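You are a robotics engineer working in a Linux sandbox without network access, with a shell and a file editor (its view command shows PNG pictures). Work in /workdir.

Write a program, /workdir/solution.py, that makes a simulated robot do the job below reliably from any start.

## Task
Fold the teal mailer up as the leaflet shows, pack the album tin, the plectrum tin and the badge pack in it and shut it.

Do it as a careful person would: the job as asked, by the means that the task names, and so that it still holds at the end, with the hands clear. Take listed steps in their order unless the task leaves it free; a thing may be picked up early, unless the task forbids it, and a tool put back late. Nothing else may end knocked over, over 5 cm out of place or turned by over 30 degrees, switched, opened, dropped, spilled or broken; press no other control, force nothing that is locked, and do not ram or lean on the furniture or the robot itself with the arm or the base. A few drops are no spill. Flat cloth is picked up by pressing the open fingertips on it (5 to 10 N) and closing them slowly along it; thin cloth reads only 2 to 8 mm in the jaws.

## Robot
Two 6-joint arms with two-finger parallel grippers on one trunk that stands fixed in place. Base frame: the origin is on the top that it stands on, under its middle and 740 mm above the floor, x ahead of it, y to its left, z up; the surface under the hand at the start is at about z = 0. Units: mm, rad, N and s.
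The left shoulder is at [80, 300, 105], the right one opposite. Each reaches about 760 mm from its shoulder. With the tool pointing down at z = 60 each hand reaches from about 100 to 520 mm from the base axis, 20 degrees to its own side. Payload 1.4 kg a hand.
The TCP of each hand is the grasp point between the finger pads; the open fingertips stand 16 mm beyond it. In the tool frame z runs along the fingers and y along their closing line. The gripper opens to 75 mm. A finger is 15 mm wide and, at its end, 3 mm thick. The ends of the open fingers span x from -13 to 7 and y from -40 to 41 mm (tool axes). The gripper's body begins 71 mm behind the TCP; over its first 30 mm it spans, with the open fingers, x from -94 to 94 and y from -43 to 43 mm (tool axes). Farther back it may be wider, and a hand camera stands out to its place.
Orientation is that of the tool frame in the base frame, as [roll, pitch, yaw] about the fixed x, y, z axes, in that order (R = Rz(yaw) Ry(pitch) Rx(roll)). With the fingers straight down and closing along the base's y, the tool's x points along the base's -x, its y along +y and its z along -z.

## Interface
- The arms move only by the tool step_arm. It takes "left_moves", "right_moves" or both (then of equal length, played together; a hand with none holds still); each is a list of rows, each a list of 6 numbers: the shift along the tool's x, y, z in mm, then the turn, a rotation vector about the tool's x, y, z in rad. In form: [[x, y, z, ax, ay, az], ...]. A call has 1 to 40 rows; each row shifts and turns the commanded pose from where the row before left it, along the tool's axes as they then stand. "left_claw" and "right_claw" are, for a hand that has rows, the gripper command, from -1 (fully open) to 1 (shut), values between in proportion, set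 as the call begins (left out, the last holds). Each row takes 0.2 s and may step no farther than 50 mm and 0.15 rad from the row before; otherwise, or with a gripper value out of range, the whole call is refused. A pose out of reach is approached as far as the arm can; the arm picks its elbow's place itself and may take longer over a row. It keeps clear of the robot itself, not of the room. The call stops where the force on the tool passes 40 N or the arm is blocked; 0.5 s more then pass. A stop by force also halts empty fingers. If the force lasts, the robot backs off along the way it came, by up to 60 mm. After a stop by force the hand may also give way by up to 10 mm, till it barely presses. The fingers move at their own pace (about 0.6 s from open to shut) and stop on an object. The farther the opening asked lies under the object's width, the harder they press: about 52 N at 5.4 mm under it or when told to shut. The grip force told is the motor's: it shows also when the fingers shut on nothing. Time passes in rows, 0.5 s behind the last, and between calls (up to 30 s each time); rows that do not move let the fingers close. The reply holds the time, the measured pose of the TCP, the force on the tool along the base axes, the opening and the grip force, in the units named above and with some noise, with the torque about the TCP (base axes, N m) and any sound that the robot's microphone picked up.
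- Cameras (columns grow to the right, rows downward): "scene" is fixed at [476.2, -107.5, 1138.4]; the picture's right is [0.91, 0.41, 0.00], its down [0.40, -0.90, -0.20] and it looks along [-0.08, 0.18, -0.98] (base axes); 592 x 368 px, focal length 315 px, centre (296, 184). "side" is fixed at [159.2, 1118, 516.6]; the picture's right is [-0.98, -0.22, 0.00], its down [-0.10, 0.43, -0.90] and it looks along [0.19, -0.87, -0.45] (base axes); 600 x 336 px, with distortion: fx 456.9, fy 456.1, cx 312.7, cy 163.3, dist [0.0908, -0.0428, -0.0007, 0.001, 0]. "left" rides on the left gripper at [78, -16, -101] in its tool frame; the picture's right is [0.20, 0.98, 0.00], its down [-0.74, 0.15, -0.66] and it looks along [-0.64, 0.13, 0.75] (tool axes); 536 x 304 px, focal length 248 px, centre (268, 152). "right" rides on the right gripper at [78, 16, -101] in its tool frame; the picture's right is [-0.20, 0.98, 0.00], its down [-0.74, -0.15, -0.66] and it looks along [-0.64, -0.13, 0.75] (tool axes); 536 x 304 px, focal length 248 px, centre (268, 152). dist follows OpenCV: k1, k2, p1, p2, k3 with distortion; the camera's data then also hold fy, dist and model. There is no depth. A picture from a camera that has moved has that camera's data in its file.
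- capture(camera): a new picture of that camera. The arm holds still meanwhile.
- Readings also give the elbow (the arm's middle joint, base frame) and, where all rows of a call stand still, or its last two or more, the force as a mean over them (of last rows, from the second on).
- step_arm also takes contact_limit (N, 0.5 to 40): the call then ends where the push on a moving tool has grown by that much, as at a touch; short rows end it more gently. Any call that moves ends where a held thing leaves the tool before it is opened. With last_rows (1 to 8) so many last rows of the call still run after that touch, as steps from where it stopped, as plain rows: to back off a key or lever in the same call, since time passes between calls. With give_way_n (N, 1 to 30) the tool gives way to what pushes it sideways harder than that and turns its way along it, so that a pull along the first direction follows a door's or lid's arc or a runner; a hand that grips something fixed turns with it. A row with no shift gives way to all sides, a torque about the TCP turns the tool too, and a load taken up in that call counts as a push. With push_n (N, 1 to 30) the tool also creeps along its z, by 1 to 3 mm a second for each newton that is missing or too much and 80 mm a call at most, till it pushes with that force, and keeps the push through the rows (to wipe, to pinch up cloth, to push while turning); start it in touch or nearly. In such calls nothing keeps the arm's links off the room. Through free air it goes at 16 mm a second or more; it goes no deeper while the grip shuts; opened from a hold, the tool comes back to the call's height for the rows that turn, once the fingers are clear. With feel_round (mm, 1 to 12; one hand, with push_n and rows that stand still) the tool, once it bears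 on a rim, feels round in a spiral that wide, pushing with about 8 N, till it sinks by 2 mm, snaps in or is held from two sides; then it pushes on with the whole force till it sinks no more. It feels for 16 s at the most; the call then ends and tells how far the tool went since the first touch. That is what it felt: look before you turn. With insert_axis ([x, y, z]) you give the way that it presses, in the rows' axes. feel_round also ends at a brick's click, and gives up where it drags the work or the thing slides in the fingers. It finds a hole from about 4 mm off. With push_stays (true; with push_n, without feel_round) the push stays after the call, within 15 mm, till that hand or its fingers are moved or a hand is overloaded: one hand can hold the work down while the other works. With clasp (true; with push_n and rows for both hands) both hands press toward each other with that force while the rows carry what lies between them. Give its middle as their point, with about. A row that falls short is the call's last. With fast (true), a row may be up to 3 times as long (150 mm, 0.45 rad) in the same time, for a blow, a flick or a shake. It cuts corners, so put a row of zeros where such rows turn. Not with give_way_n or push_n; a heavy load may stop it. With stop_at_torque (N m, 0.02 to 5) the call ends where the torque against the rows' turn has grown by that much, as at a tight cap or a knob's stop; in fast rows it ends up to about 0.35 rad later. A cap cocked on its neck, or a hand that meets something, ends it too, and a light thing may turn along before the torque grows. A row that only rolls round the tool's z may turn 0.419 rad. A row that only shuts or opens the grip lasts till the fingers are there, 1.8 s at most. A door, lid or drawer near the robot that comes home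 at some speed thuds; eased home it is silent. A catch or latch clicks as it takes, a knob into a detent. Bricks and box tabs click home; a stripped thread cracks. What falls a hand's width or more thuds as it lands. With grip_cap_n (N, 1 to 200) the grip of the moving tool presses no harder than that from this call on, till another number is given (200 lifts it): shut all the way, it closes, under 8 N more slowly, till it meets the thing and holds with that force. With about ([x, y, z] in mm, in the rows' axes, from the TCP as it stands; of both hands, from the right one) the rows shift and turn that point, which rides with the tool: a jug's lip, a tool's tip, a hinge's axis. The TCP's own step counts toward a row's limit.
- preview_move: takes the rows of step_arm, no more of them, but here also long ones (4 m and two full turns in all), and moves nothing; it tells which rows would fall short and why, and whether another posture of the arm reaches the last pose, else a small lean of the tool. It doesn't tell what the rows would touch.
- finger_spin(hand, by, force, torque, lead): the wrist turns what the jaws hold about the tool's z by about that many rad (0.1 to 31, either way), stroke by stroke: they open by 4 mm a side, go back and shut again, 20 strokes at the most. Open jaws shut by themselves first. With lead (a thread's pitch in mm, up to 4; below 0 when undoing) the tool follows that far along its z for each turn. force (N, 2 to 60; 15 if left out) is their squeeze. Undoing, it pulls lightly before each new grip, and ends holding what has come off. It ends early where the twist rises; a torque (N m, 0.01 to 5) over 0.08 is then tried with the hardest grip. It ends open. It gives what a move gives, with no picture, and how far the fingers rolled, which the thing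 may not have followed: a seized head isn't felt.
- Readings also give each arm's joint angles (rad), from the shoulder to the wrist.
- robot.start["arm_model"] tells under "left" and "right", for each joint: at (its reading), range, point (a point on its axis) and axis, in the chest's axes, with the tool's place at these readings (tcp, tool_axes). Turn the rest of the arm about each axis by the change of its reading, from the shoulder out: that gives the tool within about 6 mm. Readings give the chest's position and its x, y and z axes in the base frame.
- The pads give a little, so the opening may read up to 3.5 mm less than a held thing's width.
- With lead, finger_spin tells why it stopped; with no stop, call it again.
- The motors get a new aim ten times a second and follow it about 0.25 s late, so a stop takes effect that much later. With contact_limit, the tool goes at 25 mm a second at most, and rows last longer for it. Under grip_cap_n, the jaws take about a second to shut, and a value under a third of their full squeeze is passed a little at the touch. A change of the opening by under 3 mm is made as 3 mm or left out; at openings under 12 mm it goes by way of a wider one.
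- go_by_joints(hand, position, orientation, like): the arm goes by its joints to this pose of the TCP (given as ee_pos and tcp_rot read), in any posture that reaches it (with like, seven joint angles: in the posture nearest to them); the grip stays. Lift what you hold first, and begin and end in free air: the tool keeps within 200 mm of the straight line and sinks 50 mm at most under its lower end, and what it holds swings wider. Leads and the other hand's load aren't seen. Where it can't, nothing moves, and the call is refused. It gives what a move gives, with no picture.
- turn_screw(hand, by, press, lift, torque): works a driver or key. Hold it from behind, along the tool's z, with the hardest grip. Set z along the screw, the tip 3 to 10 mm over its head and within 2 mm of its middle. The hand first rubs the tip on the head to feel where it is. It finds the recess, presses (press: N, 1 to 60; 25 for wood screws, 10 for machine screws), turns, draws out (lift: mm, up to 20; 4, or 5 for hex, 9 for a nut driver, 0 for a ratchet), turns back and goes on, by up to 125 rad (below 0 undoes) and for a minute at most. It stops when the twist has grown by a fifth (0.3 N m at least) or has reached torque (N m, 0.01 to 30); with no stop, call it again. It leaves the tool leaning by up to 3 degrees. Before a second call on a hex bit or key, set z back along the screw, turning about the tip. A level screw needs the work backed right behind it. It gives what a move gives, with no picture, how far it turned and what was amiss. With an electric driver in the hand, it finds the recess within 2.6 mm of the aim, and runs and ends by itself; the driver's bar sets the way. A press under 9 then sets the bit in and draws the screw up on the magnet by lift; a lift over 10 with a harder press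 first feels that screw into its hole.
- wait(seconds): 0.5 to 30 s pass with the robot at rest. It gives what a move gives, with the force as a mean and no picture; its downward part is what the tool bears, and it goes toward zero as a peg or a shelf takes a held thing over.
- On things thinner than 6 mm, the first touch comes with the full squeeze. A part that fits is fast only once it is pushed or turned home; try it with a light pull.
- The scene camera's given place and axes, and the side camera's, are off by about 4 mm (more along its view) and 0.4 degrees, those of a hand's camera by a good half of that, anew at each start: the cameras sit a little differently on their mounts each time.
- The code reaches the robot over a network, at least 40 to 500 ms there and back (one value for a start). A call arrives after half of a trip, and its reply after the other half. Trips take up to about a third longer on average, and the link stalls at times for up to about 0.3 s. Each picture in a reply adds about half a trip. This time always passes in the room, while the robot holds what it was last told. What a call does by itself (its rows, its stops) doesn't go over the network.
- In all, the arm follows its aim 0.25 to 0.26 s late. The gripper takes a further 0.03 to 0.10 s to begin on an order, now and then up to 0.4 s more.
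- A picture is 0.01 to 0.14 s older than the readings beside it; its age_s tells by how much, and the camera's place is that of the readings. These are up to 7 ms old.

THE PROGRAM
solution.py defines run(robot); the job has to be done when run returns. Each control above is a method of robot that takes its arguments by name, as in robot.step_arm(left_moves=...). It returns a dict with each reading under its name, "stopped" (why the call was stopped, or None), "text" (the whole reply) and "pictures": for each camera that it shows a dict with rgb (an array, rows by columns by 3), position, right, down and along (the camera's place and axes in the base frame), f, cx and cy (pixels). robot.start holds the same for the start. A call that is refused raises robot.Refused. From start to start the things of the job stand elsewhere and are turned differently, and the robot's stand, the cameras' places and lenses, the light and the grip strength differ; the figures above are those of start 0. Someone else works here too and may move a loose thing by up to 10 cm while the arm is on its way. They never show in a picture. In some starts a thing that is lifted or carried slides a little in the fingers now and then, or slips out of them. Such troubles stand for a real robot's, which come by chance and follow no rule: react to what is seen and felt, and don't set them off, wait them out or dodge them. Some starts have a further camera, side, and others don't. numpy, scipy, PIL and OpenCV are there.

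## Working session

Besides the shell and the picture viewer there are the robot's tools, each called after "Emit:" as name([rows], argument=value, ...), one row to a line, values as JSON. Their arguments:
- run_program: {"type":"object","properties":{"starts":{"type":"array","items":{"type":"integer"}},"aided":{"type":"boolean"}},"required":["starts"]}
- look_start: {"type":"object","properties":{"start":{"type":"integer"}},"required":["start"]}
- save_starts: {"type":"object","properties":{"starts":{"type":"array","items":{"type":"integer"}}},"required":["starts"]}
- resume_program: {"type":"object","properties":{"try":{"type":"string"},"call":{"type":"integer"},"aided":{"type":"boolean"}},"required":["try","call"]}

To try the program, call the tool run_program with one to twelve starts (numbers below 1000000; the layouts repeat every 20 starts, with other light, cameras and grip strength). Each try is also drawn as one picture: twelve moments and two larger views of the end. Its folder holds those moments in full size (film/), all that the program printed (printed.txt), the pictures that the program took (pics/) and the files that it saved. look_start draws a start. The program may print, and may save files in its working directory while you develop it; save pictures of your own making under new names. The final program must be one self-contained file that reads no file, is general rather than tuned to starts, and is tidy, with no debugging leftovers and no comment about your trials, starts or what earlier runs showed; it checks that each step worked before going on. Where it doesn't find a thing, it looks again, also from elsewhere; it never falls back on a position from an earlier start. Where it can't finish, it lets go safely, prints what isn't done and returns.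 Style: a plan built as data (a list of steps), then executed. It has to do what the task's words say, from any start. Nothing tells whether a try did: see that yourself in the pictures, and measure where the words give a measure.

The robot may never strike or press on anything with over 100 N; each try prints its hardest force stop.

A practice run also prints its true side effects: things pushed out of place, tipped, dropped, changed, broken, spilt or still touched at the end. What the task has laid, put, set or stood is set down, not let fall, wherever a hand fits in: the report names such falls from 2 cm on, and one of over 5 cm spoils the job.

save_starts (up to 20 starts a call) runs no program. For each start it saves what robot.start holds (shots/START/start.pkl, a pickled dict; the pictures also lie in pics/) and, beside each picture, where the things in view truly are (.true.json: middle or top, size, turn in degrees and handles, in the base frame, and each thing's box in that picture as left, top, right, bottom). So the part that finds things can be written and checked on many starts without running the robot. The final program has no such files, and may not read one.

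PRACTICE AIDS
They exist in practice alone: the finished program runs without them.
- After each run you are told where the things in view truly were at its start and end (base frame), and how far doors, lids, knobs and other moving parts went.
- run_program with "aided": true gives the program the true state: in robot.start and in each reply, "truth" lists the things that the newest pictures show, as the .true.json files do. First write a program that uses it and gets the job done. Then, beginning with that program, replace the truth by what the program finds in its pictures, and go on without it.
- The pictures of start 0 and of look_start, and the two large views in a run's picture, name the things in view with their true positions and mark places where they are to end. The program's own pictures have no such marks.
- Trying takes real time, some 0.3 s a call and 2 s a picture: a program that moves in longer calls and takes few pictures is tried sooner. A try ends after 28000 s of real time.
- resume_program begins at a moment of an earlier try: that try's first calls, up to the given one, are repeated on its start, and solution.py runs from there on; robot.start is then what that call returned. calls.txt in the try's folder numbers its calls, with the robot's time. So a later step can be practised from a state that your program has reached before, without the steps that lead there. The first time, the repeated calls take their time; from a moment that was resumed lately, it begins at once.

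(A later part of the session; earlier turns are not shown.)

Emit:
run_program(starts=[23,24,25,26,27,29,30,31,32,35,36,37], aided=true)

```text
start 23: the program ran to its end; ended at 410 s after 361 calls; force stops 0; side effects: none; picture: runs/060_start23/film.png
truly, at the start (base frame, mm): teal mailer middle [217.0, 71.0, 2.0], turned -27.0 degrees; album tin middle [269.0, -165.0, 8.0], turned 141.0 degrees; teal mailer inside top [219.0, 75.0, 3.0], turned -27.0 degrees; plectrum tin middle [581.0, -293.0, 8.0], turned 93.0 degrees; badge pack middle [459.0, -163.0, 8.0], turned -82.0 degrees; teal mailer tuck flap middle [346.0, 319.0, 2.0], turned to -0.0 degrees (shut 90.0, open 0.0); teal mailer right lid wing middle [406.0, 186.0, 2.0], turned to 0.0 degrees (shut 90.0, open 0.0); teal mailer lid middle [304.0, 239.0, 2.0], turned to -0.0 degrees (shut 90.0, open 0.0); teal mailer back wall middle [261.0, 156.0, 2.0], turned to -0.0 degrees (shut 90.0, open 0.0); teal mailer left lid wing middle [203.0, 292.0, 2.0], turned to 0.0 degrees (shut 90.0, open 0.0); teal mailer right back ear middle [368.0, 99.0, 2.0], turned to 0.0 degrees (shut 90.0, open 0.0); mailer leaflet middle [629.0, 455.0, 133.0], turned -90.0 degrees; teal mailer right front ear middle [281.0, -68.0, 2.0], turned to -0.0 degrees (shut 90.0, open 0.0); teal mailer left back ear middle [153.0, 211.0, 2.0], turned to 0.0 degrees (shut 90.0, open 0.0); teal mailer right inner wall middle [407.0, -27.0, 2.0], turned to 0.0 degrees (shut 90.0, open 0.0); teal mailer right wall top middle [372.0, -9.0, 2.0], turned to 0.0 degrees (shut 90.0, open 0.0)
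truly, at the end (base frame, mm): teal mailer middle [341.0, -95.0, 2.0], turned -5.0 degrees; album tin middle [472.0, -430.0, 8.0], turned 179.0 degrees; teal mailer inside top [342.0, -91.0, 3.0], turned -5.0 degrees; plectrum tin middle [256.0, -425.0, 8.0], turned 5.0 degrees; badge pack middle [351.0, -426.0, 8.0], turned 179.0 degrees; teal mailer right front ear middle [455.0, -199.0, 2.0], turned to 0.1 degrees (shut 90.0, open 0.0); teal mailer left wall top middle [167.0, -81.0, 2.0], turned to 0.0 degrees (shut 90.0, open 0.0); teal mailer left back ear middle [228.0, 8.0, 2.0], turned to 0.1 degrees (shut 90.0, open 0.0); teal mailer left inner wall middle [128.0, -78.0, 2.0], turned to 0.0 degrees (shut 90.0, open 0.0); teal mailer left outer wall middle [207.0, -85.0, 2.0], turned to -0.0 degrees (shut 90.0, open 0.0); teal mailer right wall top middle [516.0, -109.0, 2.0], turned to 0.2 degrees (shut 90.0, open 0.0); teal mailer right outer wall middle [476.0, -106.0, 2.0], turned to -0.0 degrees (shut 90.0, open 0.0); teal mailer right inner wall middle [555.0, -112.0, 2.0], turned to -0.1 degrees (shut 90.0, open 0.0); teal mailer left lid wing middle [242.0, 103.0, 2.0], turned to -0.0 degrees (shut 90.0, open 0.0); teal mailer front wall middle [334.0, -190.0, 2.0], turned to 0.1 degrees (shut 90.0, open 0.0); teal mailer left front ear middle [213.0, -179.0, 2.0], turned to 0.1 degrees (shut 90.0, open 0.0)
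truly, parts that move: teal mailer tuck flap turns from 90 (shut) to 0 (open) degrees: -0 at the start, -0 to 0.2 on the way, 0.2 at the end; teal mailer right lid wing turns from 90 (shut) to 0 (open) degrees: 0 at the start, 0 to 0 on the way, 0 at the end; teal mailer lid turns from 90 (shut) to 0 (open) degrees: -0 at the start, -0 to -0 on the way, 0 at the end; teal mailer back wall turns from 90 (shut) to 0 (open) degrees: -0 at the start, -0 to -0 on the way, -0 at the end; teal mailer left lid wing turns from 90 (shut) to 0 (open) degrees: 0 at the start, 0 to 0.1 on the way, -0 at the end; teal mailer right back ear turns from 90 (shut) to 0 (open) degrees: 0 at the start, 0 to 0.1 on the way, 0.1 at the end; teal mailer right front ear turns from 90 (shut) to 0 (open) degrees: -0 at the start, -0 to 0.1 on the way, 0.1 at the end; teal mailer left back ear turns from 90 (shut) to 0 (open) degrees: 0 at the start, 0 to 0.1 on the way, 0.1 at the end
!207 the mailer does not follow the fingers.
!361 the mailer does not follow the fingers.
FAILED slide the mailer into place
361  @341,-95,0,-5

start 24: the program ran to its end; ended at 1046 s after 473 calls; force stops 0; side effects: none; picture: runs/060_start24/film.png
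truly, at the start (base frame, mm): teal mailer middle [173.0, 106.0, 2.0], turned -122.0 degrees; album tin middle [178.0, -232.0, 8.0], turned -84.0 degrees; teal mailer inside top [177.0, 104.0, 3.0], turned -122.0 degrees; plectrum tin middle [440.0, -322.0, 8.0], turned 26.0 degrees; badge pack middle [312.0, -217.0, 8.0], turned 167.0 degrees; teal mailer left inner wall middle [286.0, 288.0, 2.0], turned to 0.0 degrees (shut 90.0, open 0.0); teal mailer left wall top middle [265.0, 255.0, 2.0], turned to 0.0 degrees (shut 90.0, open 0.0); teal mailer left back ear middle [317.0, 160.0, 2.0], turned to 0.0 degrees (shut 90.0, open 0.0); teal mailer left outer wall middle [244.0, 221.0, 2.0], turned to -0.0 degrees (shut 90.0, open 0.0); teal mailer left lid wing middle [394.0, 104.0, 2.0], turned to 0.0 degrees (shut 90.0, open 0.0); teal mailer right lid wing middle [274.0, -91.0, 2.0], turned to 0.0 degrees (shut 90.0, open 0.0); teal mailer left front ear middle [157.0, 259.0, 2.0], turned to -0.0 degrees (shut 90.0, open 0.0); teal mailer tuck flap middle [411.0, -41.0, 2.0], turned to -0.0 degrees (shut 90.0, open 0.0); teal mailer back wall middle [255.0, 56.0, 2.0], turned to -0.0 degrees (shut 90.0, open 0.0); mailer leaflet middle [629.0, 505.0, 133.0], turned -90.0 degrees; teal mailer lid middle [334.0, 6.0, 2.0], turned to -0.0 degrees (shut 90.0, open 0.0)
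truly, at the end (base frame, mm): teal mailer middle [326.0, -26.0, 2.0], turned -90.0 degrees; album tin middle [326.0, -28.0, 11.0], turned 180.0 degrees; plectrum tin middle [326.0, -27.0, 27.0], turned -1.0 degrees; badge pack middle [328.0, -27.0, 43.0], turned 179.0 degrees; teal mailer right wall top middle [326.0, -121.0, 75.0], turned to 79.9 degrees (shut 90.0, open 0.0); teal mailer right front ear middle [293.0, -121.0, 37.0], turned to 89.5 degrees (shut 90.0, open 0.0); teal mailer right outer wall middle [326.0, -124.0, 38.0], turned to 89.7 degrees (shut 90.0, open 0.0); teal mailer right inner wall middle [326.0, -117.0, 40.0], turned to 99.5 degrees (shut 90.0, open 0.0); teal mailer right lid wing middle [327.0, -113.0, 45.0], turned to 89.2 degrees (shut 90.0, open 0.0); teal mailer right back ear middle [357.0, -121.0, 36.0], turned to 89.5 degrees (shut 90.0, open 0.0); mailer leaflet middle [629.0, 505.0, 133.0], turned -90.0 degrees; teal mailer left wall top middle [327.0, 69.0, 75.0], turned to 80.3 degrees (shut 90.0, open 0.0); teal mailer left front ear middle [294.0, 70.0, 37.0], turned to 89.5 degrees (shut 90.0, open 0.0); teal mailer left outer wall middle [327.0, 73.0, 38.0], turned to 89.7 degrees (shut 90.0, open 0.0); teal mailer left inner wall middle [327.0, 66.0, 40.0], turned to 99.1 degrees (shut 90.0, open 0.0); teal mailer left back ear middle [359.0, 69.0, 36.0], turned to 89.5 degrees (shut 90.0, open 0.0)
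truly, parts that move: teal mailer left inner wall turns from 90 (shut) to 0 (open) degrees: 0 at the start, -0.1 to 110.4 on the way, 99.1 at the end; teal mailer left wall top turns from 90 (shut) to 0 (open) degrees: 0 at the start, 0 to 98.2 on the way, 80.3 at the end; teal mailer left back ear turns from 90 (shut) to 0 (open) degrees: 0 at the start, -35 to 171.9 on the way, 89.5 at the end; teal mailer left outer wall turns from 90 (shut) to 0 (open) degrees: -0 at the start, -0.1 to 90.3 on the way, 89.7 at the end; teal mailer left lid wing turns from 90 (shut) to 0 (open) degrees: 0 at the start, 0 to 172 on the way, 103.2 at the end; teal mailer right lid wing turns from 90 (shut) to 0 (open) degrees: 0 at the start, 0 to 106.9 on the way, 89.2 at the end; teal mailer left front ear turns from 90 (shut) to 0 (open) degrees: -0 at the start, -52.7 to 169.7 on the way, 89.5 at the end; teal mailer tuck flap turns from 90 (shut) to 0 (open) degrees: -0 at the start, -0 to 128.6 on the way, 88.4 at the end

473 F=89 B=91 L=91 T=88 lFE=90 lBE=90 lWg=103 lO=90 lW=80 lI=99 rFE=90 rBE=90 rWg=89 rO=90 rW=80 rI=100 @326,-26,0,-90

start 25: the program ran to its end; ended at 916 s after 486 calls; force stops 0; side effects: none; picture: runs/060_start25/film.png
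truly, at the start (base frame, mm): teal mailer middle [342.0, 38.0, 2.0], turned -79.0 degrees; album tin middle [323.0, -285.0, 8.0], turned -149.0 degrees; teal mailer inside top [346.0, 39.0, 3.0], turned -79.0 degrees; plectrum tin middle [446.0, -351.0, 8.0], turned 43.0 degrees; badge pack middle [560.0, -186.0, 8.0], turned -127.0 degrees; teal mailer left inner wall middle [300.0, 248.0, 2.0], turned to 0.0 degrees (shut 90.0, open 0.0); teal mailer left back ear middle [410.0, 176.0, 2.0], turned to 0.0 degrees (shut 90.0, open 0.0); teal mailer left wall top middle [308.0, 210.0, 2.0], turned to 0.0 degrees (shut 90.0, open 0.0); teal mailer right inner wall middle [385.0, -172.0, 2.0], turned to 0.0 degrees (shut 90.0, open 0.0); teal mailer left outer wall middle [315.0, 171.0, 2.0], turned to -0.0 degrees (shut 90.0, open 0.0); teal mailer left lid wing middle [505.0, 188.0, 2.0], turned to 0.0 degrees (shut 90.0, open 0.0); teal mailer right wall top middle [377.0, -133.0, 2.0], turned to 0.0 degrees (shut 90.0, open 0.0); teal mailer right outer wall middle [369.0, -94.0, 2.0], turned to -0.0 degrees (shut 90.0, open 0.0); teal mailer left front ear middle [226.0, 139.0, 2.0], turned to -0.0 degrees (shut 90.0, open 0.0); teal mailer right front ear middle [274.0, -99.0, 2.0], turned to -0.0 degrees (shut 90.0, open 0.0); teal mailer back wall middle [436.0, 57.0, 2.0], turned to -0.0 degrees (shut 90.0, open 0.0)
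truly, at the end (base frame, mm): teal mailer middle [311.0, -13.0, 2.0], turned -92.0 degrees; album tin middle [316.0, -14.0, 11.0], turned 177.0 degrees; teal mailer inside top [315.0, -13.0, 3.0], turned -92.0 degrees; plectrum tin middle [313.0, -13.0, 27.0], turned -3.0 degrees; badge pack middle [315.0, -15.0, 43.0], turned 177.0 degrees; teal mailer right wall top middle [307.0, -108.0, 75.0], turned to 80.2 degrees (shut 90.0, open 0.0); teal mailer right outer wall middle [307.0, -111.0, 38.0], turned to 89.7 degrees (shut 90.0, open 0.0); teal mailer right front ear middle [274.0, -106.0, 37.0], turned to 89.5 degrees (shut 90.0, open 0.0); teal mailer right inner wall middle [307.0, -104.0, 40.0], turned to 99.1 degrees (shut 90.0, open 0.0); teal mailer right back ear middle [339.0, -109.0, 36.0], turned to 89.5 degrees (shut 90.0, open 0.0); teal mailer right lid wing middle [309.0, -100.0, 45.0], turned to 89.2 degrees (shut 90.0, open 0.0); teal mailer left wall top middle [315.0, 82.0, 75.0], turned to 80.9 degrees (shut 90.0, open 0.0); mailer leaflet middle [629.0, 505.0, 133.0], turned -90.0 degrees; teal mailer left front ear middle [283.0, 84.0, 37.0], turned to 89.5 degrees (shut 90.0, open 0.0); teal mailer left outer wall middle [316.0, 86.0, 38.0], turned to 89.7 degrees (shut 90.0, open 0.0); teal mailer left inner wall middle [315.0, 79.0, 40.0], turned to 98.5 degrees (shut 90.0, open 0.0)
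truly, parts that move: teal mailer left inner wall turns from 90 (shut) to 0 (open) degrees: 0 at the start, -0.1 to 111.9 on the way, 98.5 at the end; teal mailer left back ear turns from 90 (shut) to 0 (open) degrees: 0 at the start, -70.2 to 163.7 on the way, 89.5 at the end; teal mailer left wall top turns from 90 (shut) to 0 (open) degrees: 0 at the start, 0 to 98.2 on the way, 80.9 at the end; teal mailer right inner wall turns from 90 (shut) to 0 (open) degrees: 0 at the start, 0 to 108.1 on the way, 99.1 at the end; teal mailer left outer wall turns from 90 (shut) to 0 (open) degrees: -0 at the start, -0.1 to 90.3 on the way, 89.7 at the end; teal mailer left lid wing turns from 90 (shut) to 0 (open) degrees: 0 at the start, -6.8 to 172 on the way, 103.2 at the end; teal mailer right wall top turns from 90 (shut) to 0 (open) degrees: 0 at the start, 0 to 95.4 on the way, 80.2 at the end; teal mailer right outer wall turns from 90 (shut) to 0 (open) degrees: -0 at the start, -0 to 90.3 on the way, 89.7 at the end

486 F=89 B=91 L=91 T=88 lFE=90 lBE=90 lWg=103 lO=90 lW=81 lI=98 rFE=90 rBE=90 rWg=89 rO=90 rW=80 rI=99 @311,-13,0,-92

start 26: the program ran to its end; ended at 959 s after 518 calls; force stops 0; side effects: mo box front is still touched; picture: runs/060_start26/film.png
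truly, at the start (base frame, mm): teal mailer middle [372.0, 46.0, 2.0], turned 86.0 degrees; album tin middle [336.0, -316.0, 8.0], turned -13.0 degrees; teal mailer inside top [368.0, 46.0, 3.0], turned 86.0 degrees; plectrum tin middle [110.0, -139.0, 8.0], turned -116.0 degrees; badge pack middle [555.0, -98.0, 8.0], turned 98.0 degrees; teal mailer right inner wall middle [388.0, 260.0, 2.0], turned to 0.0 degrees (shut 90.0, open 0.0); teal mailer right wall top middle [385.0, 220.0, 2.0], turned to 0.0 degrees (shut 90.0, open 0.0); teal mailer right outer wall middle [382.0, 181.0, 2.0], turned to -0.0 degrees (shut 90.0, open 0.0); teal mailer left inner wall middle [355.0, -167.0, 2.0], turned to 0.0 degrees (shut 90.0, open 0.0); teal mailer right front ear middle [475.0, 160.0, 2.0], turned to -0.0 degrees (shut 90.0, open 0.0); teal mailer right back ear middle [287.0, 174.0, 2.0], turned to 0.0 degrees (shut 90.0, open 0.0); teal mailer left wall top middle [358.0, -128.0, 2.0], turned to 0.0 degrees (shut 90.0, open 0.0); teal mailer left outer wall middle [361.0, -88.0, 2.0], turned to -0.0 degrees (shut 90.0, open 0.0); teal mailer left front ear middle [456.0, -82.0, 2.0], turned to -0.0 degrees (shut 90.0, open 0.0); teal mailer right lid wing middle [192.0, 175.0, 2.0], turned to 0.0 degrees (shut 90.0, open 0.0); teal mailer left back ear middle [269.0, -68.0, 2.0], turned to 0.0 degrees (shut 90.0, open 0.0)
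truly, at the end (base frame, mm): teal mailer middle [326.0, -13.0, 2.0], turned -89.0 degrees; album tin middle [326.0, -15.0, 11.0], turned 1.0 degrees; teal mailer inside top [330.0, -12.0, 3.0], turned -89.0 degrees; plectrum tin middle [324.0, -14.0, 27.0], turned -179.0 degrees; badge pack middle [326.0, -14.0, 43.0], turned 1.0 degrees; teal mailer right front ear middle [294.0, -108.0, 37.0], turned to 89.5 degrees (shut 90.0, open 0.0); teal mailer front wall middle [266.0, -13.0, 38.0], turned to 89.5 degrees (shut 90.0, open 0.0); teal mailer right wall top middle [327.0, -108.0, 75.0], turned to 80.3 degrees (shut 90.0, open 0.0); teal mailer right inner wall middle [327.0, -104.0, 40.0], turned to 99.1 degrees (shut 90.0, open 0.0); teal mailer right outer wall middle [327.0, -111.0, 38.0], turned to 89.7 degrees (shut 90.0, open 0.0); teal mailer right back ear middle [360.0, -107.0, 37.0], turned to 89.5 degrees (shut 90.0, open 0.0); teal mailer left lid wing middle [385.0, 103.0, 132.0], turned to 0.1 degrees (shut 90.0, open 0.0); teal mailer back wall middle [385.0, -12.0, 38.0], turned to 89.4 degrees (shut 90.0, open 0.0); teal mailer right lid wing middle [388.0, -126.0, 132.0], turned to 1.0 degrees (shut 90.0, open 0.0); teal mailer lid middle [387.0, -12.0, 132.0], turned to -1.0 degrees (shut 90.0, open 0.0); teal mailer left front ear middle [291.0, 82.0, 37.0], turned to 89.5 degrees (shut 90.0, open 0.0)
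truly, parts that move: teal mailer right inner wall turns from 90 (shut) to 0 (open) degrees: 0 at the start, 0 to 108.1 on the way, 99.1 at the end; teal mailer right wall top turns from 90 (shut) to 0 (open) degrees: 0 at the start, 0 to 97.6 on the way, 80.3 at the end; teal mailer right outer wall turns from 90 (shut) to 0 (open) degrees: -0 at the start, -0 to 90.3 on the way, 89.7 at the end; teal mailer left inner wall turns from 90 (shut) to 0 (open) degrees: 0 at the start, 0 to 106.9 on the way, 99.6 at the end; teal mailer right front ear turns from 90 (shut) to 0 (open) degrees: -0 at the start, -32.7 to 164.3 on the way, 89.5 at the end; teal mailer right back ear turns from 90 (shut) to 0 (open) degrees: 0 at the start, -47.3 to 171.6 on the way, 89.5 at the end; teal mailer left wall top turns from 90 (shut) to 0 (open) degrees: 0 at the start, 0 to 98.2 on the way, 79.7 at the end; teal mailer left outer wall turns from 90 (shut) to 0 (open) degrees: -0 at the start, -0.1 to 90.3 on the way, 89.7 at the end
!57 the mailer was moved.
!502 the mailer does not stay put.
!518 the mailer does not stay put.
FAILED fold the left wing
518 F=90 B=89 T=18 lFE=90 lBE=90 lO=90 lW=80 lI=100 rFE=90 rBE=90 rO=90 rW=80 rI=99 @326,-13,0,-89

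start 27: the program ran to its end; ended at 870 s after 495 calls; force stops 0; side effects: none; picture: runs/060_start27/film.png
truly, at the start (base frame, mm): teal mailer middle [304.0, 211.0, 2.0], turned 156.0 degrees; album tin middle [331.0, -138.0, 8.0], turned -143.0 degrees; teal mailer inside top [302.0, 208.0, 3.0], turned 156.0 degrees; plectrum tin middle [627.0, -93.0, 8.0], turned 142.0 degrees; badge pack middle [508.0, -142.0, 8.0], turned 30.0 degrees; teal mailer front wall middle [343.0, 298.0, 2.0], turned to 0.0 degrees (shut 90.0, open 0.0); teal mailer left front ear middle [453.0, 247.0, 2.0], turned to -0.0 degrees (shut 90.0, open 0.0); teal mailer left outer wall middle [427.0, 156.0, 2.0], turned to -0.0 degrees (shut 90.0, open 0.0); teal mailer left wall top middle [463.0, 140.0, 2.0], turned to 0.0 degrees (shut 90.0, open 0.0); teal mailer right front ear middle [232.0, 347.0, 2.0], turned to -0.0 degrees (shut 90.0, open 0.0); teal mailer left inner wall middle [499.0, 124.0, 2.0], turned to 0.0 degrees (shut 90.0, open 0.0); teal mailer back wall middle [265.0, 124.0, 2.0], turned to -0.0 degrees (shut 90.0, open 0.0); teal mailer right outer wall middle [181.0, 266.0, 2.0], turned to -0.0 degrees (shut 90.0, open 0.0); teal mailer left back ear middle [376.0, 76.0, 2.0], turned to 0.0 degrees (shut 90.0, open 0.0); teal mailer right wall top middle [144.0, 283.0, 2.0], turned to 0.0 degrees (shut 90.0, open 0.0); teal mailer right back ear middle [155.0, 175.0, 2.0], turned to 0.0 degrees (shut 90.0, open 0.0)
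truly, at the end (base frame, mm): teal mailer middle [325.0, -22.0, 2.0], turned -87.0 degrees; plectrum tin middle [324.0, -24.0, 27.0], turned -176.0 degrees; badge pack middle [325.0, -24.0, 43.0], turned 3.0 degrees; teal mailer right wall top middle [331.0, -117.0, 75.0], turned to 80.2 degrees (shut 90.0, open 0.0); teal mailer right front ear middle [298.0, -119.0, 37.0], turned to 89.5 degrees (shut 90.0, open 0.0); teal mailer right outer wall middle [331.0, -121.0, 38.0], turned to 89.7 degrees (shut 90.0, open 0.0); teal mailer right inner wall middle [331.0, -113.0, 40.0], turned to 99.2 degrees (shut 90.0, open 0.0); teal mailer right lid wing middle [332.0, -109.0, 45.0], turned to 89.2 degrees (shut 90.0, open 0.0); mailer leaflet middle [629.0, 505.0, 133.0], turned -90.0 degrees; teal mailer left wall top middle [320.0, 73.0, 75.0], turned to 81.0 degrees (shut 90.0, open 0.0); teal mailer left outer wall middle [320.0, 76.0, 38.0], turned to 89.7 degrees (shut 90.0, open 0.0); teal mailer left front ear middle [287.0, 71.0, 37.0], turned to 89.5 degrees (shut 90.0, open 0.0); teal mailer left inner wall middle [320.0, 69.0, 40.0], turned to 98.3 degrees (shut 90.0, open 0.0); teal mailer left back ear middle [352.0, 75.0, 36.0], turned to 89.5 degrees (shut 90.0, open 0.0); teal mailer left lid wing middle [322.0, 59.0, 46.0], turned to 103.2 degrees (shut 90.0, open 0.0); bench video light middle [296.0, 810.0, 257.0], turned 54.0 degrees
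truly, parts that move: teal mailer front wall turns from 90 (shut) to 0 (open) degrees: 0 at the start, 0 to 148.3 on the way, 89.3 at the end; teal mailer left front ear turns from 90 (shut) to 0 (open) degrees: -0 at the start, -30.4 to 166.3 on the way, 89.5 at the end; teal mailer left outer wall turns from 90 (shut) to 0 (open) degrees: -0 at the start, -0.7 to 90.2 on the way, 89.7 at the end; teal mailer left wall top turns from 90 (shut) to 0 (open) degrees: 0 at the start, 0 to 98.2 on the way, 81 at the end; teal mailer right front ear turns from 90 (shut) to 0 (open) degrees: -0 at the start, -30.4 to 169 on the way, 89.5 at the end; teal mailer left inner wall turns from 90 (shut) to 0 (open) degrees: 0 at the start, 0 to 105.9 on the way, 98.3 at the end; teal mailer back wall turns from 90 (shut) to 0 (open) degrees: -0 at the start, -0 to 149.5 on the way, 91 at the end; teal mailer right outer wall turns from 90 (shut) to 0 (open) degrees: -0 at the start, -0 to 90 on the way, 89.7 at the end

495 F=89 B=91 L=91 T=88 lFE=90 lBE=90 lWg=103 lO=90 lW=81 lI=98 rFE=90 rBE=90 rWg=89 rO=90 rW=80 rI=99 @325,-22,0,-87

start 29: the program ran to its end; ended at 824 s after 450 calls; force stops 0; side effects: mo box lid is still touched; mo box left dust is still touched; picture: runs/060_start29/film.png
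truly, at the start (base frame, mm): teal mailer middle [393.0, 31.0, 2.0], turned -4.0 degrees; album tin middle [478.0, -208.0, 8.0], turned 162.0 degrees; teal mailer inside top [393.0, 35.0, 3.0], turned -4.0 degrees; plectrum tin middle [409.0, -322.0, 8.0], turned 169.0 degrees; badge pack middle [220.0, -146.0, 8.0], turned 78.0 degrees; teal mailer tuck flap middle [410.0, 310.0, 2.0], turned to -0.0 degrees (shut 90.0, open 0.0); teal mailer lid middle [404.0, 220.0, 2.0], turned to -0.0 degrees (shut 90.0, open 0.0); teal mailer left lid wing middle [290.0, 227.0, 2.0], turned to 0.0 degrees (shut 90.0, open 0.0); teal mailer right lid wing middle [518.0, 213.0, 2.0], turned to 0.0 degrees (shut 90.0, open 0.0); teal mailer back wall middle [399.0, 127.0, 2.0], turned to -0.0 degrees (shut 90.0, open 0.0); teal mailer left back ear middle [277.0, 133.0, 2.0], turned to 0.0 degrees (shut 90.0, open 0.0); teal mailer right back ear middle [520.0, 118.0, 2.0], turned to 0.0 degrees (shut 90.0, open 0.0); teal mailer front wall middle [387.0, -64.0, 2.0], turned to 0.0 degrees (shut 90.0, open 0.0); teal mailer right front ear middle [508.0, -70.0, 2.0], turned to -0.0 degrees (shut 90.0, open 0.0); teal mailer left front ear middle [266.0, -55.0, 2.0], turned to -0.0 degrees (shut 90.0, open 0.0); mailer leaflet middle [629.0, 505.0, 133.0], turned -90.0 degrees
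truly, at the end (base frame, mm): teal mailer middle [322.0, -64.0, 2.0], turned -84.0 degrees; album tin middle [322.0, -65.0, 11.0], turned -175.0 degrees; teal mailer inside top [326.0, -64.0, 3.0], turned -84.0 degrees; plectrum tin middle [324.0, -66.0, 27.0], turned -176.0 degrees; badge pack middle [315.0, -68.0, 43.0], turned 7.0 degrees; teal mailer left lid wing middle [372.0, 1.0, 132.0], turned to 172.0 degrees (shut 90.0, open 0.0); teal mailer lid middle [382.0, -58.0, 132.0], turned to -0.4 degrees (shut 90.0, open 0.0); teal mailer right lid wing middle [392.0, -172.0, 132.0], turned to 1.2 degrees (shut 90.0, open 0.0); teal mailer left wall top middle [313.0, 31.0, 75.0], turned to 80.0 degrees (shut 90.0, open 0.0); teal mailer left back ear middle [345.0, 34.0, 37.0], turned to 89.5 degrees (shut 90.0, open 0.0); teal mailer left inner wall middle [313.0, 27.0, 40.0], turned to 99.4 degrees (shut 90.0, open 0.0); teal mailer left outer wall middle [312.0, 34.0, 38.0], turned to 89.7 degrees (shut 90.0, open 0.0); teal mailer tuck flap middle [374.0, -59.0, 221.0], turned to 16.2 degrees (shut 90.0, open 0.0); teal mailer back wall middle [381.0, -58.0, 38.0], turned to 89.6 degrees (shut 90.0, open 0.0); teal mailer left front ear middle [281.0, 27.0, 36.0], turned to 89.5 degrees (shut 90.0, open 0.0); teal mailer right wall top middle [331.0, -159.0, 75.0], turned to 79.3 degrees (shut 90.0, open 0.0)
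truly, parts that move: teal mailer tuck flap turns from 90 (shut) to 0 (open) degrees: -0 at the start, -0 to 48.3 on the way, 16.2 at the end; teal mailer lid turns from 90 (shut) to 0 (open) degrees: -0 at the start, -3.4 to 9.1 on the way, -0.4 at the end; teal mailer left lid wing turns from 90 (shut) to 0 (open) degrees: 0 at the start, -6.7 to 172 on the way, 172 at the end; teal mailer right lid wing turns from 90 (shut) to 0 (open) degrees: 0 at the start, 0 to 1.3 on the way, 1.2 at the end; teal mailer back wall turns from 90 (shut) to 0 (open) degrees: -0 at the start, -0 to 151.3 on the way, 89.6 at the end; teal mailer left back ear turns from 90 (shut) to 0 (open) degrees: 0 at the start, -36.9 to 163.6 on the way, 89.5 at the end; teal mailer right back ear turns from 90 (shut) to 0 (open) degrees: 0 at the start, -36.9 to 170.4 on the way, 89.5 at the end; teal mailer front wall turns from 90 (shut) to 0 (open) degrees: 0 at the start, 0 to 151.6 on the way, 90.7 at the end
!397 stopped in row 28 (right hand): the held thing left the tool; the commanded pose is now the measured one.
!447 the right hand cannot reach [ 425. -189.  134.].
!450 the right hand cannot reach [ 425. -188.  134.].
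FAILED fold the right wing
450 F=91 B=90 T=16 lFE=90 lBE=90 lWg=172 lO=90 lW=80 lI=99 rFE=90 rBE=90 rO=90 rW=79 rI=100 @322,-64,0,-84

start 30: the program ran to its end; ended at 966 s after 514 calls; force stops 0; side effects: none; picture: runs/060_start30/film.png
truly, at the start (base frame, mm): teal mailer middle [328.0, 80.0, 2.0], turned 20.0 degrees; album tin middle [518.0, -331.0, 8.0], turned 165.0 degrees; teal mailer inside top [327.0, 84.0, 3.0], turned 20.0 degrees; plectrum tin middle [285.0, -162.0, 8.0], turned 111.0 degrees; badge pack middle [577.0, -73.0, 8.0], turned 48.0 degrees; teal mailer right lid wing middle [372.0, 297.0, 2.0], turned to 0.0 degrees (shut 90.0, open 0.0); teal mailer right back ear middle [411.0, 209.0, 2.0], turned to 0.0 degrees (shut 90.0, open 0.0); teal mailer lid middle [265.0, 258.0, 2.0], turned to -0.0 degrees (shut 90.0, open 0.0); teal mailer back wall middle [296.0, 170.0, 2.0], turned to -0.0 degrees (shut 90.0, open 0.0); teal mailer tuck flap middle [234.0, 343.0, 2.0], turned to -0.0 degrees (shut 90.0, open 0.0); teal mailer right outer wall middle [455.0, 125.0, 2.0], turned to -0.0 degrees (shut 90.0, open 0.0); teal mailer right wall top middle [493.0, 139.0, 2.0], turned to 0.0 degrees (shut 90.0, open 0.0); teal mailer right inner wall middle [530.0, 152.0, 2.0], turned to 0.0 degrees (shut 90.0, open 0.0); teal mailer left lid wing middle [157.0, 220.0, 2.0], turned to 0.0 degrees (shut 90.0, open 0.0); mailer leaflet middle [629.0, 455.0, 133.0], turned -90.0 degrees; teal mailer left back ear middle [182.0, 128.0, 2.0], turned to 0.0 degrees (shut 90.0, open 0.0)
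truly, at the end (base frame, mm): teal mailer middle [344.0, -22.0, 2.0], turned -87.0 degrees; album tin middle [340.0, -23.0, 11.0], turned -177.0 degrees; plectrum tin middle [340.0, -24.0, 27.0], turned 4.0 degrees; badge pack middle [344.0, -23.0, 43.0], turned 4.0 degrees; teal mailer right wall top middle [350.0, -117.0, 75.0], turned to 80.0 degrees (shut 90.0, open 0.0); teal mailer right front ear middle [317.0, -119.0, 37.0], turned to 89.5 degrees (shut 90.0, open 0.0); teal mailer right outer wall middle [350.0, -120.0, 38.0], turned to 89.7 degrees (shut 90.0, open 0.0); teal mailer right inner wall middle [350.0, -113.0, 40.0], turned to 99.3 degrees (shut 90.0, open 0.0); mailer leaflet middle [629.0, 455.0, 133.0], turned -90.0 degrees; teal mailer right lid wing middle [351.0, -109.0, 45.0], turned to 89.2 degrees (shut 90.0, open 0.0); teal mailer right back ear middle [382.0, -115.0, 36.0], turned to 89.5 degrees (shut 90.0, open 0.0); bench video light middle [296.0, 760.0, 257.0], turned 54.0 degrees; teal mailer left wall top middle [339.0, 73.0, 75.0], turned to 80.0 degrees (shut 90.0, open 0.0); teal mailer left outer wall middle [339.0, 76.0, 38.0], turned to 89.7 degrees (shut 90.0, open 0.0); teal mailer left front ear middle [306.0, 71.0, 37.0], turned to 89.5 degrees (shut 90.0, open 0.0); teal mailer left inner wall middle [339.0, 69.0, 40.0], turned to 99.3 degrees (shut 90.0, open 0.0)
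truly, parts that move: teal mailer right lid wing turns from 90 (shut) to 0 (open) degrees: 0 at the start, 0 to 106.8 on the way, 89.2 at the end; teal mailer right back ear turns from 90 (shut) to 0 (open) degrees: 0 at the start, -42.7 to 171.8 on the way, 89.5 at the end; teal mailer lid turns from 90 (shut) to 0 (open) degrees: -0 at the start, -2.6 to 91.3 on the way, 91.3 at the end; teal mailer back wall turns from 90 (shut) to 0 (open) degrees: -0 at the start, -0 to 152.7 on the way, 91 at the end; teal mailer tuck flap turns from 90 (shut) to 0 (open) degrees: -0 at the start, -0 to 137.8 on the way, 88.4 at the end; teal mailer right outer wall turns from 90 (shut) to 0 (open) degrees: -0 at the start, -0 to 90.3 on the way, 89.7 at the end; teal mailer right wall top turns from 90 (shut) to 0 (open) degrees: 0 at the start, -0.1 to 97.5 on the way, 80 at the end; teal mailer right inner wall turns from 90 (shut) to 0 (open) degrees: 0 at the start, 0 to 109.9 on the way, 99.3 at the end
!470 the cameras do not make out the tuck.
514 F=89 B=91 L=91 T=88 lFE=90 lBE=90 lWg=103 lO=90 lW=80 lI=99 rFE=90 rBE=90 rWg=89 rO=90 rW=80 rI=99 @344,-22,0,-87

start 31: the program ran to its end; ended at 887 s after 529 calls; force stops 0; side effects: mo box front is still touched; picture: runs/060_start31/film.png
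truly, at the start (base frame, mm): teal mailer middle [382.0, 129.0, 2.0], turned 132.0 degrees; album tin middle [376.0, -341.0, 8.0], turned -127.0 degrees; teal mailer inside top [379.0, 127.0, 3.0], turned 132.0 degrees; plectrum tin middle [421.0, -141.0, 8.0], turned -82.0 degrees; badge pack middle [574.0, -215.0, 8.0], turned 76.0 degrees; teal mailer right front ear middle [372.0, 282.0, 2.0], turned to -0.0 degrees (shut 90.0, open 0.0); teal mailer front wall middle [453.0, 193.0, 2.0], turned to 0.0 degrees (shut 90.0, open 0.0); teal mailer right outer wall middle [293.0, 230.0, 2.0], turned to -0.0 degrees (shut 90.0, open 0.0); teal mailer right wall top middle [266.0, 260.0, 2.0], turned to 0.0 degrees (shut 90.0, open 0.0); teal mailer right inner wall middle [240.0, 289.0, 2.0], turned to 0.0 degrees (shut 90.0, open 0.0); teal mailer right back ear middle [231.0, 157.0, 2.0], turned to 0.0 degrees (shut 90.0, open 0.0); teal mailer left lid wing middle [317.0, -82.0, 2.0], turned to 0.0 degrees (shut 90.0, open 0.0); teal mailer left front ear middle [533.0, 101.0, 2.0], turned to -0.0 degrees (shut 90.0, open 0.0); teal mailer back wall middle [311.0, 66.0, 2.0], turned to -0.0 degrees (shut 90.0, open 0.0); mailer leaflet middle [629.0, 455.0, 133.0], turned -90.0 degrees; teal mailer left back ear middle [393.0, -24.0, 2.0], turned to 0.0 degrees (shut 90.0, open 0.0)
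truly, at the end (base frame, mm): teal mailer middle [329.0, -15.0, 2.0], turned -91.0 degrees; album tin middle [321.0, -15.0, 11.0], turned 179.0 degrees; teal mailer inside top [333.0, -16.0, 3.0], turned -91.0 degrees; plectrum tin middle [328.0, -16.0, 27.0], turned 179.0 degrees; badge pack middle [331.0, -15.0, 43.0], turned -1.0 degrees; teal mailer right front ear middle [295.0, -110.0, 36.0], turned to 89.5 degrees (shut 90.0, open 0.0); teal mailer front wall middle [270.0, -14.0, 38.0], turned to 90.8 degrees (shut 90.0, open 0.0); teal mailer right inner wall middle [327.0, -107.0, 40.0], turned to 99.5 degrees (shut 90.0, open 0.0); teal mailer right wall top middle [327.0, -111.0, 75.0], turned to 79.9 degrees (shut 90.0, open 0.0); teal mailer right outer wall middle [327.0, -114.0, 38.0], turned to 89.7 degrees (shut 90.0, open 0.0); teal mailer right back ear middle [360.0, -111.0, 37.0], turned to 89.5 degrees (shut 90.0, open 0.0); teal mailer left lid wing middle [396.0, 97.0, 132.0], turned to -5.9 degrees (shut 90.0, open 0.0); teal mailer back wall middle [388.0, -17.0, 38.0], turned to 89.4 degrees (shut 90.0, open 0.0); teal mailer lid middle [390.0, -17.0, 132.0], turned to -1.1 degrees (shut 90.0, open 0.0); teal mailer right lid wing middle [387.0, -131.0, 132.0], turned to 0.9 degrees (shut 90.0, open 0.0); teal mailer left front ear middle [299.0, 80.0, 36.0], turned to 89.5 degrees (shut 90.0, open 0.0)
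truly, parts that move: teal mailer right front ear turns from 90 (shut) to 0 (open) degrees: -0 at the start, -37.3 to 164.4 on the way, 89.5 at the end; teal mailer front wall turns from 90 (shut) to 0 (open) degrees: 0 at the start, 0 to 150.1 on the way, 90.8 at the end; teal mailer right outer wall turns from 90 (shut) to 0 (open) degrees: -0 at the start, -0 to 90.3 on the way, 89.7 at the end; teal mailer right wall top turns from 90 (shut) to 0 (open) degrees: 0 at the start, -0.1 to 96.6 on the way, 79.9 at the end; teal mailer right inner wall turns from 90 (shut) to 0 (open) degrees: 0 at the start, 0 to 112.1 on the way, 99.5 at the end; teal mailer right back ear turns from 90 (shut) to 0 (open) degrees: 0 at the start, -35 to 171.8 on the way, 89.5 at the end; teal mailer left lid wing turns from 90 (shut) to 0 (open) degrees: 0 at the start, -6 to 0.2 on the way, -5.9 at the end; teal mailer left front ear turns from 90 (shut) to 0 (open) degrees: -0 at the start, -37.3 to 167.1 on the way, 89.5 at the end
!513 the mailer does not stay put.
!529 the mailer does not stay put.
FAILED fold the left wing
529 F=91 B=89 T=17 lFE=90 lBE=90 lWg=-6 lO=90 lW=80 lI=100 rFE=90 rBE=90 rO=90 rW=80 rI=100 @329,-15,0,-91

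start 32: the program ran to its end; ended at 840 s after 462 calls; force stops 0; side effects: none; picture: runs/060_start32/film.png
truly, at the start (base frame, mm): teal mailer middle [218.0, 58.0, 2.0], turned -3.0 degrees; album tin middle [245.0, -298.0, 8.0], turned -18.0 degrees; teal mailer inside top [218.0, 62.0, 3.0], turned -3.0 degrees; plectrum tin middle [413.0, -234.0, 8.0], turned 92.0 degrees; badge pack middle [429.0, -117.0, 8.0], turned 34.0 degrees; teal mailer right lid wing middle [342.0, 240.0, 2.0], turned to 0.0 degrees (shut 90.0, open 0.0); teal mailer right back ear middle [344.0, 145.0, 2.0], turned to 0.0 degrees (shut 90.0, open 0.0); teal mailer tuck flap middle [233.0, 337.0, 2.0], turned to -0.0 degrees (shut 90.0, open 0.0); teal mailer lid middle [228.0, 247.0, 2.0], turned to -0.0 degrees (shut 90.0, open 0.0); mailer leaflet middle [629.0, 405.0, 133.0], turned -90.0 degrees; teal mailer back wall middle [223.0, 153.0, 2.0], turned to -0.0 degrees (shut 90.0, open 0.0); teal mailer right wall top middle [392.0, 48.0, 2.0], turned to 0.0 degrees (shut 90.0, open 0.0); teal mailer right outer wall middle [352.0, 50.0, 2.0], turned to -0.0 degrees (shut 90.0, open 0.0); teal mailer right inner wall middle [431.0, 46.0, 2.0], turned to 0.0 degrees (shut 90.0, open 0.0); teal mailer right front ear middle [334.0, -43.0, 2.0], turned to -0.0 degrees (shut 90.0, open 0.0); teal mailer left lid wing middle [114.0, 253.0, 2.0], turned to 0.0 degrees (shut 90.0, open 0.0)
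truly, at the end (base frame, mm): teal mailer middle [334.0, -20.0, 2.0], turned -87.0 degrees; album tin middle [334.0, -15.0, 11.0], turned 3.0 degrees; teal mailer inside top [338.0, -20.0, 3.0], turned -87.0 degrees; plectrum tin middle [335.0, -16.0, 27.0], turned 1.0 degrees; badge pack middle [334.0, -16.0, 43.0], turned 3.0 degrees; bench video light middle [296.0, 710.0, 257.0], turned 54.0 degrees; teal mailer right wall top middle [339.0, -115.0, 75.0], turned to 79.9 degrees (shut 90.0, open 0.0); teal mailer right front ear middle [306.0, -116.0, 37.0], turned to 89.5 degrees (shut 90.0, open 0.0); teal mailer right outer wall middle [339.0, -118.0, 38.0], turned to 89.7 degrees (shut 90.0, open 0.0); teal mailer right inner wall middle [338.0, -111.0, 40.0], turned to 99.4 degrees (shut 90.0, open 0.0); mailer leaflet middle [629.0, 405.0, 133.0], turned -90.0 degrees; teal mailer right lid wing middle [340.0, -107.0, 45.0], turned to 89.2 degrees (shut 90.0, open 0.0); teal mailer right back ear middle [370.0, -113.0, 36.0], turned to 89.5 degrees (shut 90.0, open 0.0); teal mailer left wall top middle [330.0, 75.0, 75.0], turned to 80.2 degrees (shut 90.0, open 0.0); teal mailer left outer wall middle [330.0, 79.0, 38.0], turned to 89.7 degrees (shut 90.0, open 0.0); teal mailer left front ear middle [297.0, 74.0, 37.0], turned to 89.5 degrees (shut 90.0, open 0.0)
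truly, parts that move: teal mailer right lid wing turns from 90 (shut) to 0 (open) degrees: 0 at the start, 0 to 111.5 on the way, 89.2 at the end; teal mailer right back ear turns from 90 (shut) to 0 (open) degrees: 0 at the start, -34.5 to 172 on the way, 89.5 at the end; teal mailer tuck flap turns from 90 (shut) to 0 (open) degrees: -0 at the start, -0 to 130.5 on the way, 88.4 at the end; teal mailer lid turns from 90 (shut) to 0 (open) degrees: -0 at the start, -3.1 to 91.3 on the way, 91.3 at the end; teal mailer back wall turns from 90 (shut) to 0 (open) degrees: -0 at the start, -0 to 150.6 on the way, 91 at the end; teal mailer right wall top turns from 90 (shut) to 0 (open) degrees: 0 at the start, 0 to 95.5 on the way, 79.9 at the end; teal mailer right outer wall turns from 90 (shut) to 0 (open) degrees: -0 at the start, -0 to 90.3 on the way, 89.7 at the end; teal mailer right inner wall turns from 90 (shut) to 0 (open) degrees: 0 at the start, 0 to 111 on the way, 99.4 at the end
!193 the left hand finds no place to look from.
462 F=89 B=91 L=91 T=88 lFE=90 lBE=90 lWg=103 lO=90 lW=80 lI=99 rFE=90 rBE=90 rWg=89 rO=90 rW=80 rI=99 @334,-20,0,-87

start 35: the program ran to its end; ended at 1080 s after 487 calls; force stops 0; side effects: none; picture: runs/060_start35/film.png
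truly, at the start (base frame, mm): teal mailer middle [346.0, 16.0, 2.0], turned 37.0 degrees; album tin middle [278.0, -255.0, 8.0], turned -164.0 degrees; teal mailer inside top [343.0, 20.0, 3.0], turned 37.0 degrees; plectrum tin middle [376.0, -351.0, 8.0], turned 163.0 degrees; badge pack middle [472.0, -194.0, 8.0], turned -41.0 degrees; teal mailer right lid wing middle [322.0, 236.0, 2.0], turned to 0.0 degrees (shut 90.0, open 0.0); teal mailer right back ear middle [385.0, 165.0, 2.0], turned to 0.0 degrees (shut 90.0, open 0.0); teal mailer left front ear middle [306.0, -132.0, 2.0], turned to -0.0 degrees (shut 90.0, open 0.0); teal mailer right inner wall middle [516.0, 146.0, 2.0], turned to 0.0 degrees (shut 90.0, open 0.0); teal mailer right wall top middle [485.0, 122.0, 2.0], turned to 0.0 degrees (shut 90.0, open 0.0); teal mailer right outer wall middle [453.0, 98.0, 2.0], turned to -0.0 degrees (shut 90.0, open 0.0); teal mailer lid middle [231.0, 167.0, 2.0], turned to -0.0 degrees (shut 90.0, open 0.0); teal mailer tuck flap middle [176.0, 239.0, 2.0], turned to -0.0 degrees (shut 90.0, open 0.0); teal mailer back wall middle [288.0, 93.0, 2.0], turned to -0.0 degrees (shut 90.0, open 0.0); teal mailer front wall middle [403.0, -59.0, 2.0], turned to 0.0 degrees (shut 90.0, open 0.0); teal mailer left outer wall middle [238.0, -65.0, 2.0], turned to -0.0 degrees (shut 90.0, open 0.0)
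truly, at the end (base frame, mm): teal mailer middle [322.0, -27.0, 2.0], turned -86.0 degrees; album tin middle [319.0, -28.0, 11.0], turned -175.0 degrees; teal mailer inside top [326.0, -26.0, 3.0], turned -86.0 degrees; plectrum tin middle [322.0, -28.0, 27.0], turned -176.0 degrees; badge pack middle [324.0, -28.0, 43.0], turned 4.0 degrees; teal mailer right wall top middle [328.0, -122.0, 75.0], turned to 80.7 degrees (shut 90.0, open 0.0); teal mailer right front ear middle [296.0, -124.0, 37.0], turned to 89.5 degrees (shut 90.0, open 0.0); teal mailer right outer wall middle [329.0, -125.0, 38.0], turned to 89.7 degrees (shut 90.0, open 0.0); teal mailer right inner wall middle [328.0, -118.0, 40.0], turned to 98.7 degrees (shut 90.0, open 0.0); teal mailer right lid wing middle [329.0, -114.0, 45.0], turned to 89.2 degrees (shut 90.0, open 0.0); teal mailer right back ear middle [360.0, -119.0, 36.0], turned to 89.5 degrees (shut 90.0, open 0.0); mailer leaflet middle [629.0, 505.0, 133.0], turned -90.0 degrees; teal mailer left wall top middle [315.0, 68.0, 75.0], turned to 80.8 degrees (shut 90.0, open 0.0); teal mailer left outer wall middle [315.0, 71.0, 38.0], turned to 89.7 degrees (shut 90.0, open 0.0); teal mailer left front ear middle [282.0, 66.0, 37.0], turned to 89.5 degrees (shut 90.0, open 0.0); teal mailer left inner wall middle [315.0, 64.0, 40.0], turned to 98.5 degrees (shut 90.0, open 0.0)
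truly, parts that move: teal mailer right lid wing turns from 90 (shut) to 0 (open) degrees: 0 at the start, 0 to 109.8 on the way, 89.2 at the end; teal mailer right back ear turns from 90 (shut) to 0 (open) degrees: 0 at the start, -62.5 to 171.9 on the way, 89.5 at the end; teal mailer left front ear turns from 90 (shut) to 0 (open) degrees: -0 at the start, -74.2 to 171.7 on the way, 89.5 at the end; teal mailer right inner wall turns from 90 (shut) to 0 (open) degrees: 0 at the start, 0 to 110.6 on the way, 98.7 at the end; teal mailer right wall top turns from 90 (shut) to 0 (open) degrees: 0 at the start, 0 to 98 on the way, 80.7 at the end; teal mailer right outer wall turns from 90 (shut) to 0 (open) degrees: -0 at the start, -0 to 90.4 on the way, 89.7 at the end; teal mailer lid turns from 90 (shut) to 0 (open) degrees: -0 at the start, -16.6 to 91.3 on the way, 91.3 at the end; teal mailer tuck flap turns from 90 (shut) to 0 (open) degrees: -0 at the start, -0 to 120.7 on the way, 88.4 at the end
!171 the cameras do not make out the right front ear.
487 F=89 B=91 L=91 T=88 lFE=90 lBE=90 lWg=103 lO=90 lW=81 lI=98 rFE=90 rBE=90 rWg=89 rO=90 rW=81 rI=99 @322,-27,0,-86

start 36: the program ran to its end; ended at 826 s after 446 calls; force stops 0; side effects: none; picture: runs/060_start36/film.png
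truly, at the start (base frame, mm): teal mailer middle [371.0, 120.0, 2.0], turned 13.0 degrees; album tin middle [261.0, -226.0, 8.0], turned 121.0 degrees; teal mailer inside top [370.0, 124.0, 3.0], turned 13.0 degrees; plectrum tin middle [377.0, -272.0, 8.0], turned 107.0 degrees; badge pack middle [506.0, -113.0, 8.0], turned 86.0 degrees; teal mailer right lid wing middle [440.0, 330.0, 2.0], turned to 0.0 degrees (shut 90.0, open 0.0); teal mailer lid middle [328.0, 305.0, 2.0], turned to -0.0 degrees (shut 90.0, open 0.0); teal mailer back wall middle [349.0, 213.0, 2.0], turned to -0.0 degrees (shut 90.0, open 0.0); teal mailer right back ear middle [468.0, 239.0, 2.0], turned to 0.0 degrees (shut 90.0, open 0.0); teal mailer tuck flap middle [308.0, 393.0, 2.0], turned to -0.0 degrees (shut 90.0, open 0.0); teal mailer left lid wing middle [217.0, 279.0, 2.0], turned to 0.0 degrees (shut 90.0, open 0.0); teal mailer right outer wall middle [502.0, 150.0, 2.0], turned to -0.0 degrees (shut 90.0, open 0.0); teal mailer left back ear middle [231.0, 184.0, 2.0], turned to 0.0 degrees (shut 90.0, open 0.0); teal mailer right wall top middle [541.0, 159.0, 2.0], turned to 0.0 degrees (shut 90.0, open 0.0); teal mailer right inner wall middle [579.0, 168.0, 2.0], turned to 0.0 degrees (shut 90.0, open 0.0); teal mailer left outer wall middle [239.0, 90.0, 2.0], turned to -0.0 degrees (shut 90.0, open 0.0)
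truly, at the end (base frame, mm): teal mailer middle [323.0, -13.0, 2.0], turned -88.0 degrees; album tin middle [321.0, -14.0, 11.0], turned 2.0 degrees; teal mailer inside top [327.0, -13.0, 3.0], turned -88.0 degrees; plectrum tin middle [319.0, -15.0, 27.0], turned 2.0 degrees; badge pack middle [322.0, -15.0, 43.0], turned 3.0 degrees; teal mailer right wall top middle [326.0, -108.0, 75.0], turned to 80.0 degrees (shut 90.0, open 0.0); teal mailer right front ear middle [293.0, -110.0, 37.0], turned to 89.5 degrees (shut 90.0, open 0.0); teal mailer right outer wall middle [326.0, -112.0, 38.0], turned to 89.7 degrees (shut 90.0, open 0.0); teal mailer right inner wall middle [326.0, -105.0, 40.0], turned to 99.3 degrees (shut 90.0, open 0.0); teal mailer right lid wing middle [327.0, -101.0, 45.0], turned to 89.2 degrees (shut 90.0, open 0.0); teal mailer right back ear middle [358.0, -107.0, 36.0], turned to 89.5 degrees (shut 90.0, open 0.0); mailer leaflet middle [629.0, 505.0, 133.0], turned -90.0 degrees; teal mailer left wall top middle [319.0, 82.0, 75.0], turned to 80.6 degrees (shut 90.0, open 0.0); teal mailer left outer wall middle [319.0, 85.0, 38.0], turned to 89.7 degrees (shut 90.0, open 0.0); teal mailer left front ear middle [286.0, 81.0, 37.0], turned to 89.5 degrees (shut 90.0, open 0.0); teal mailer left inner wall middle [319.0, 78.0, 40.0], turned to 98.8 degrees (shut 90.0, open 0.0)
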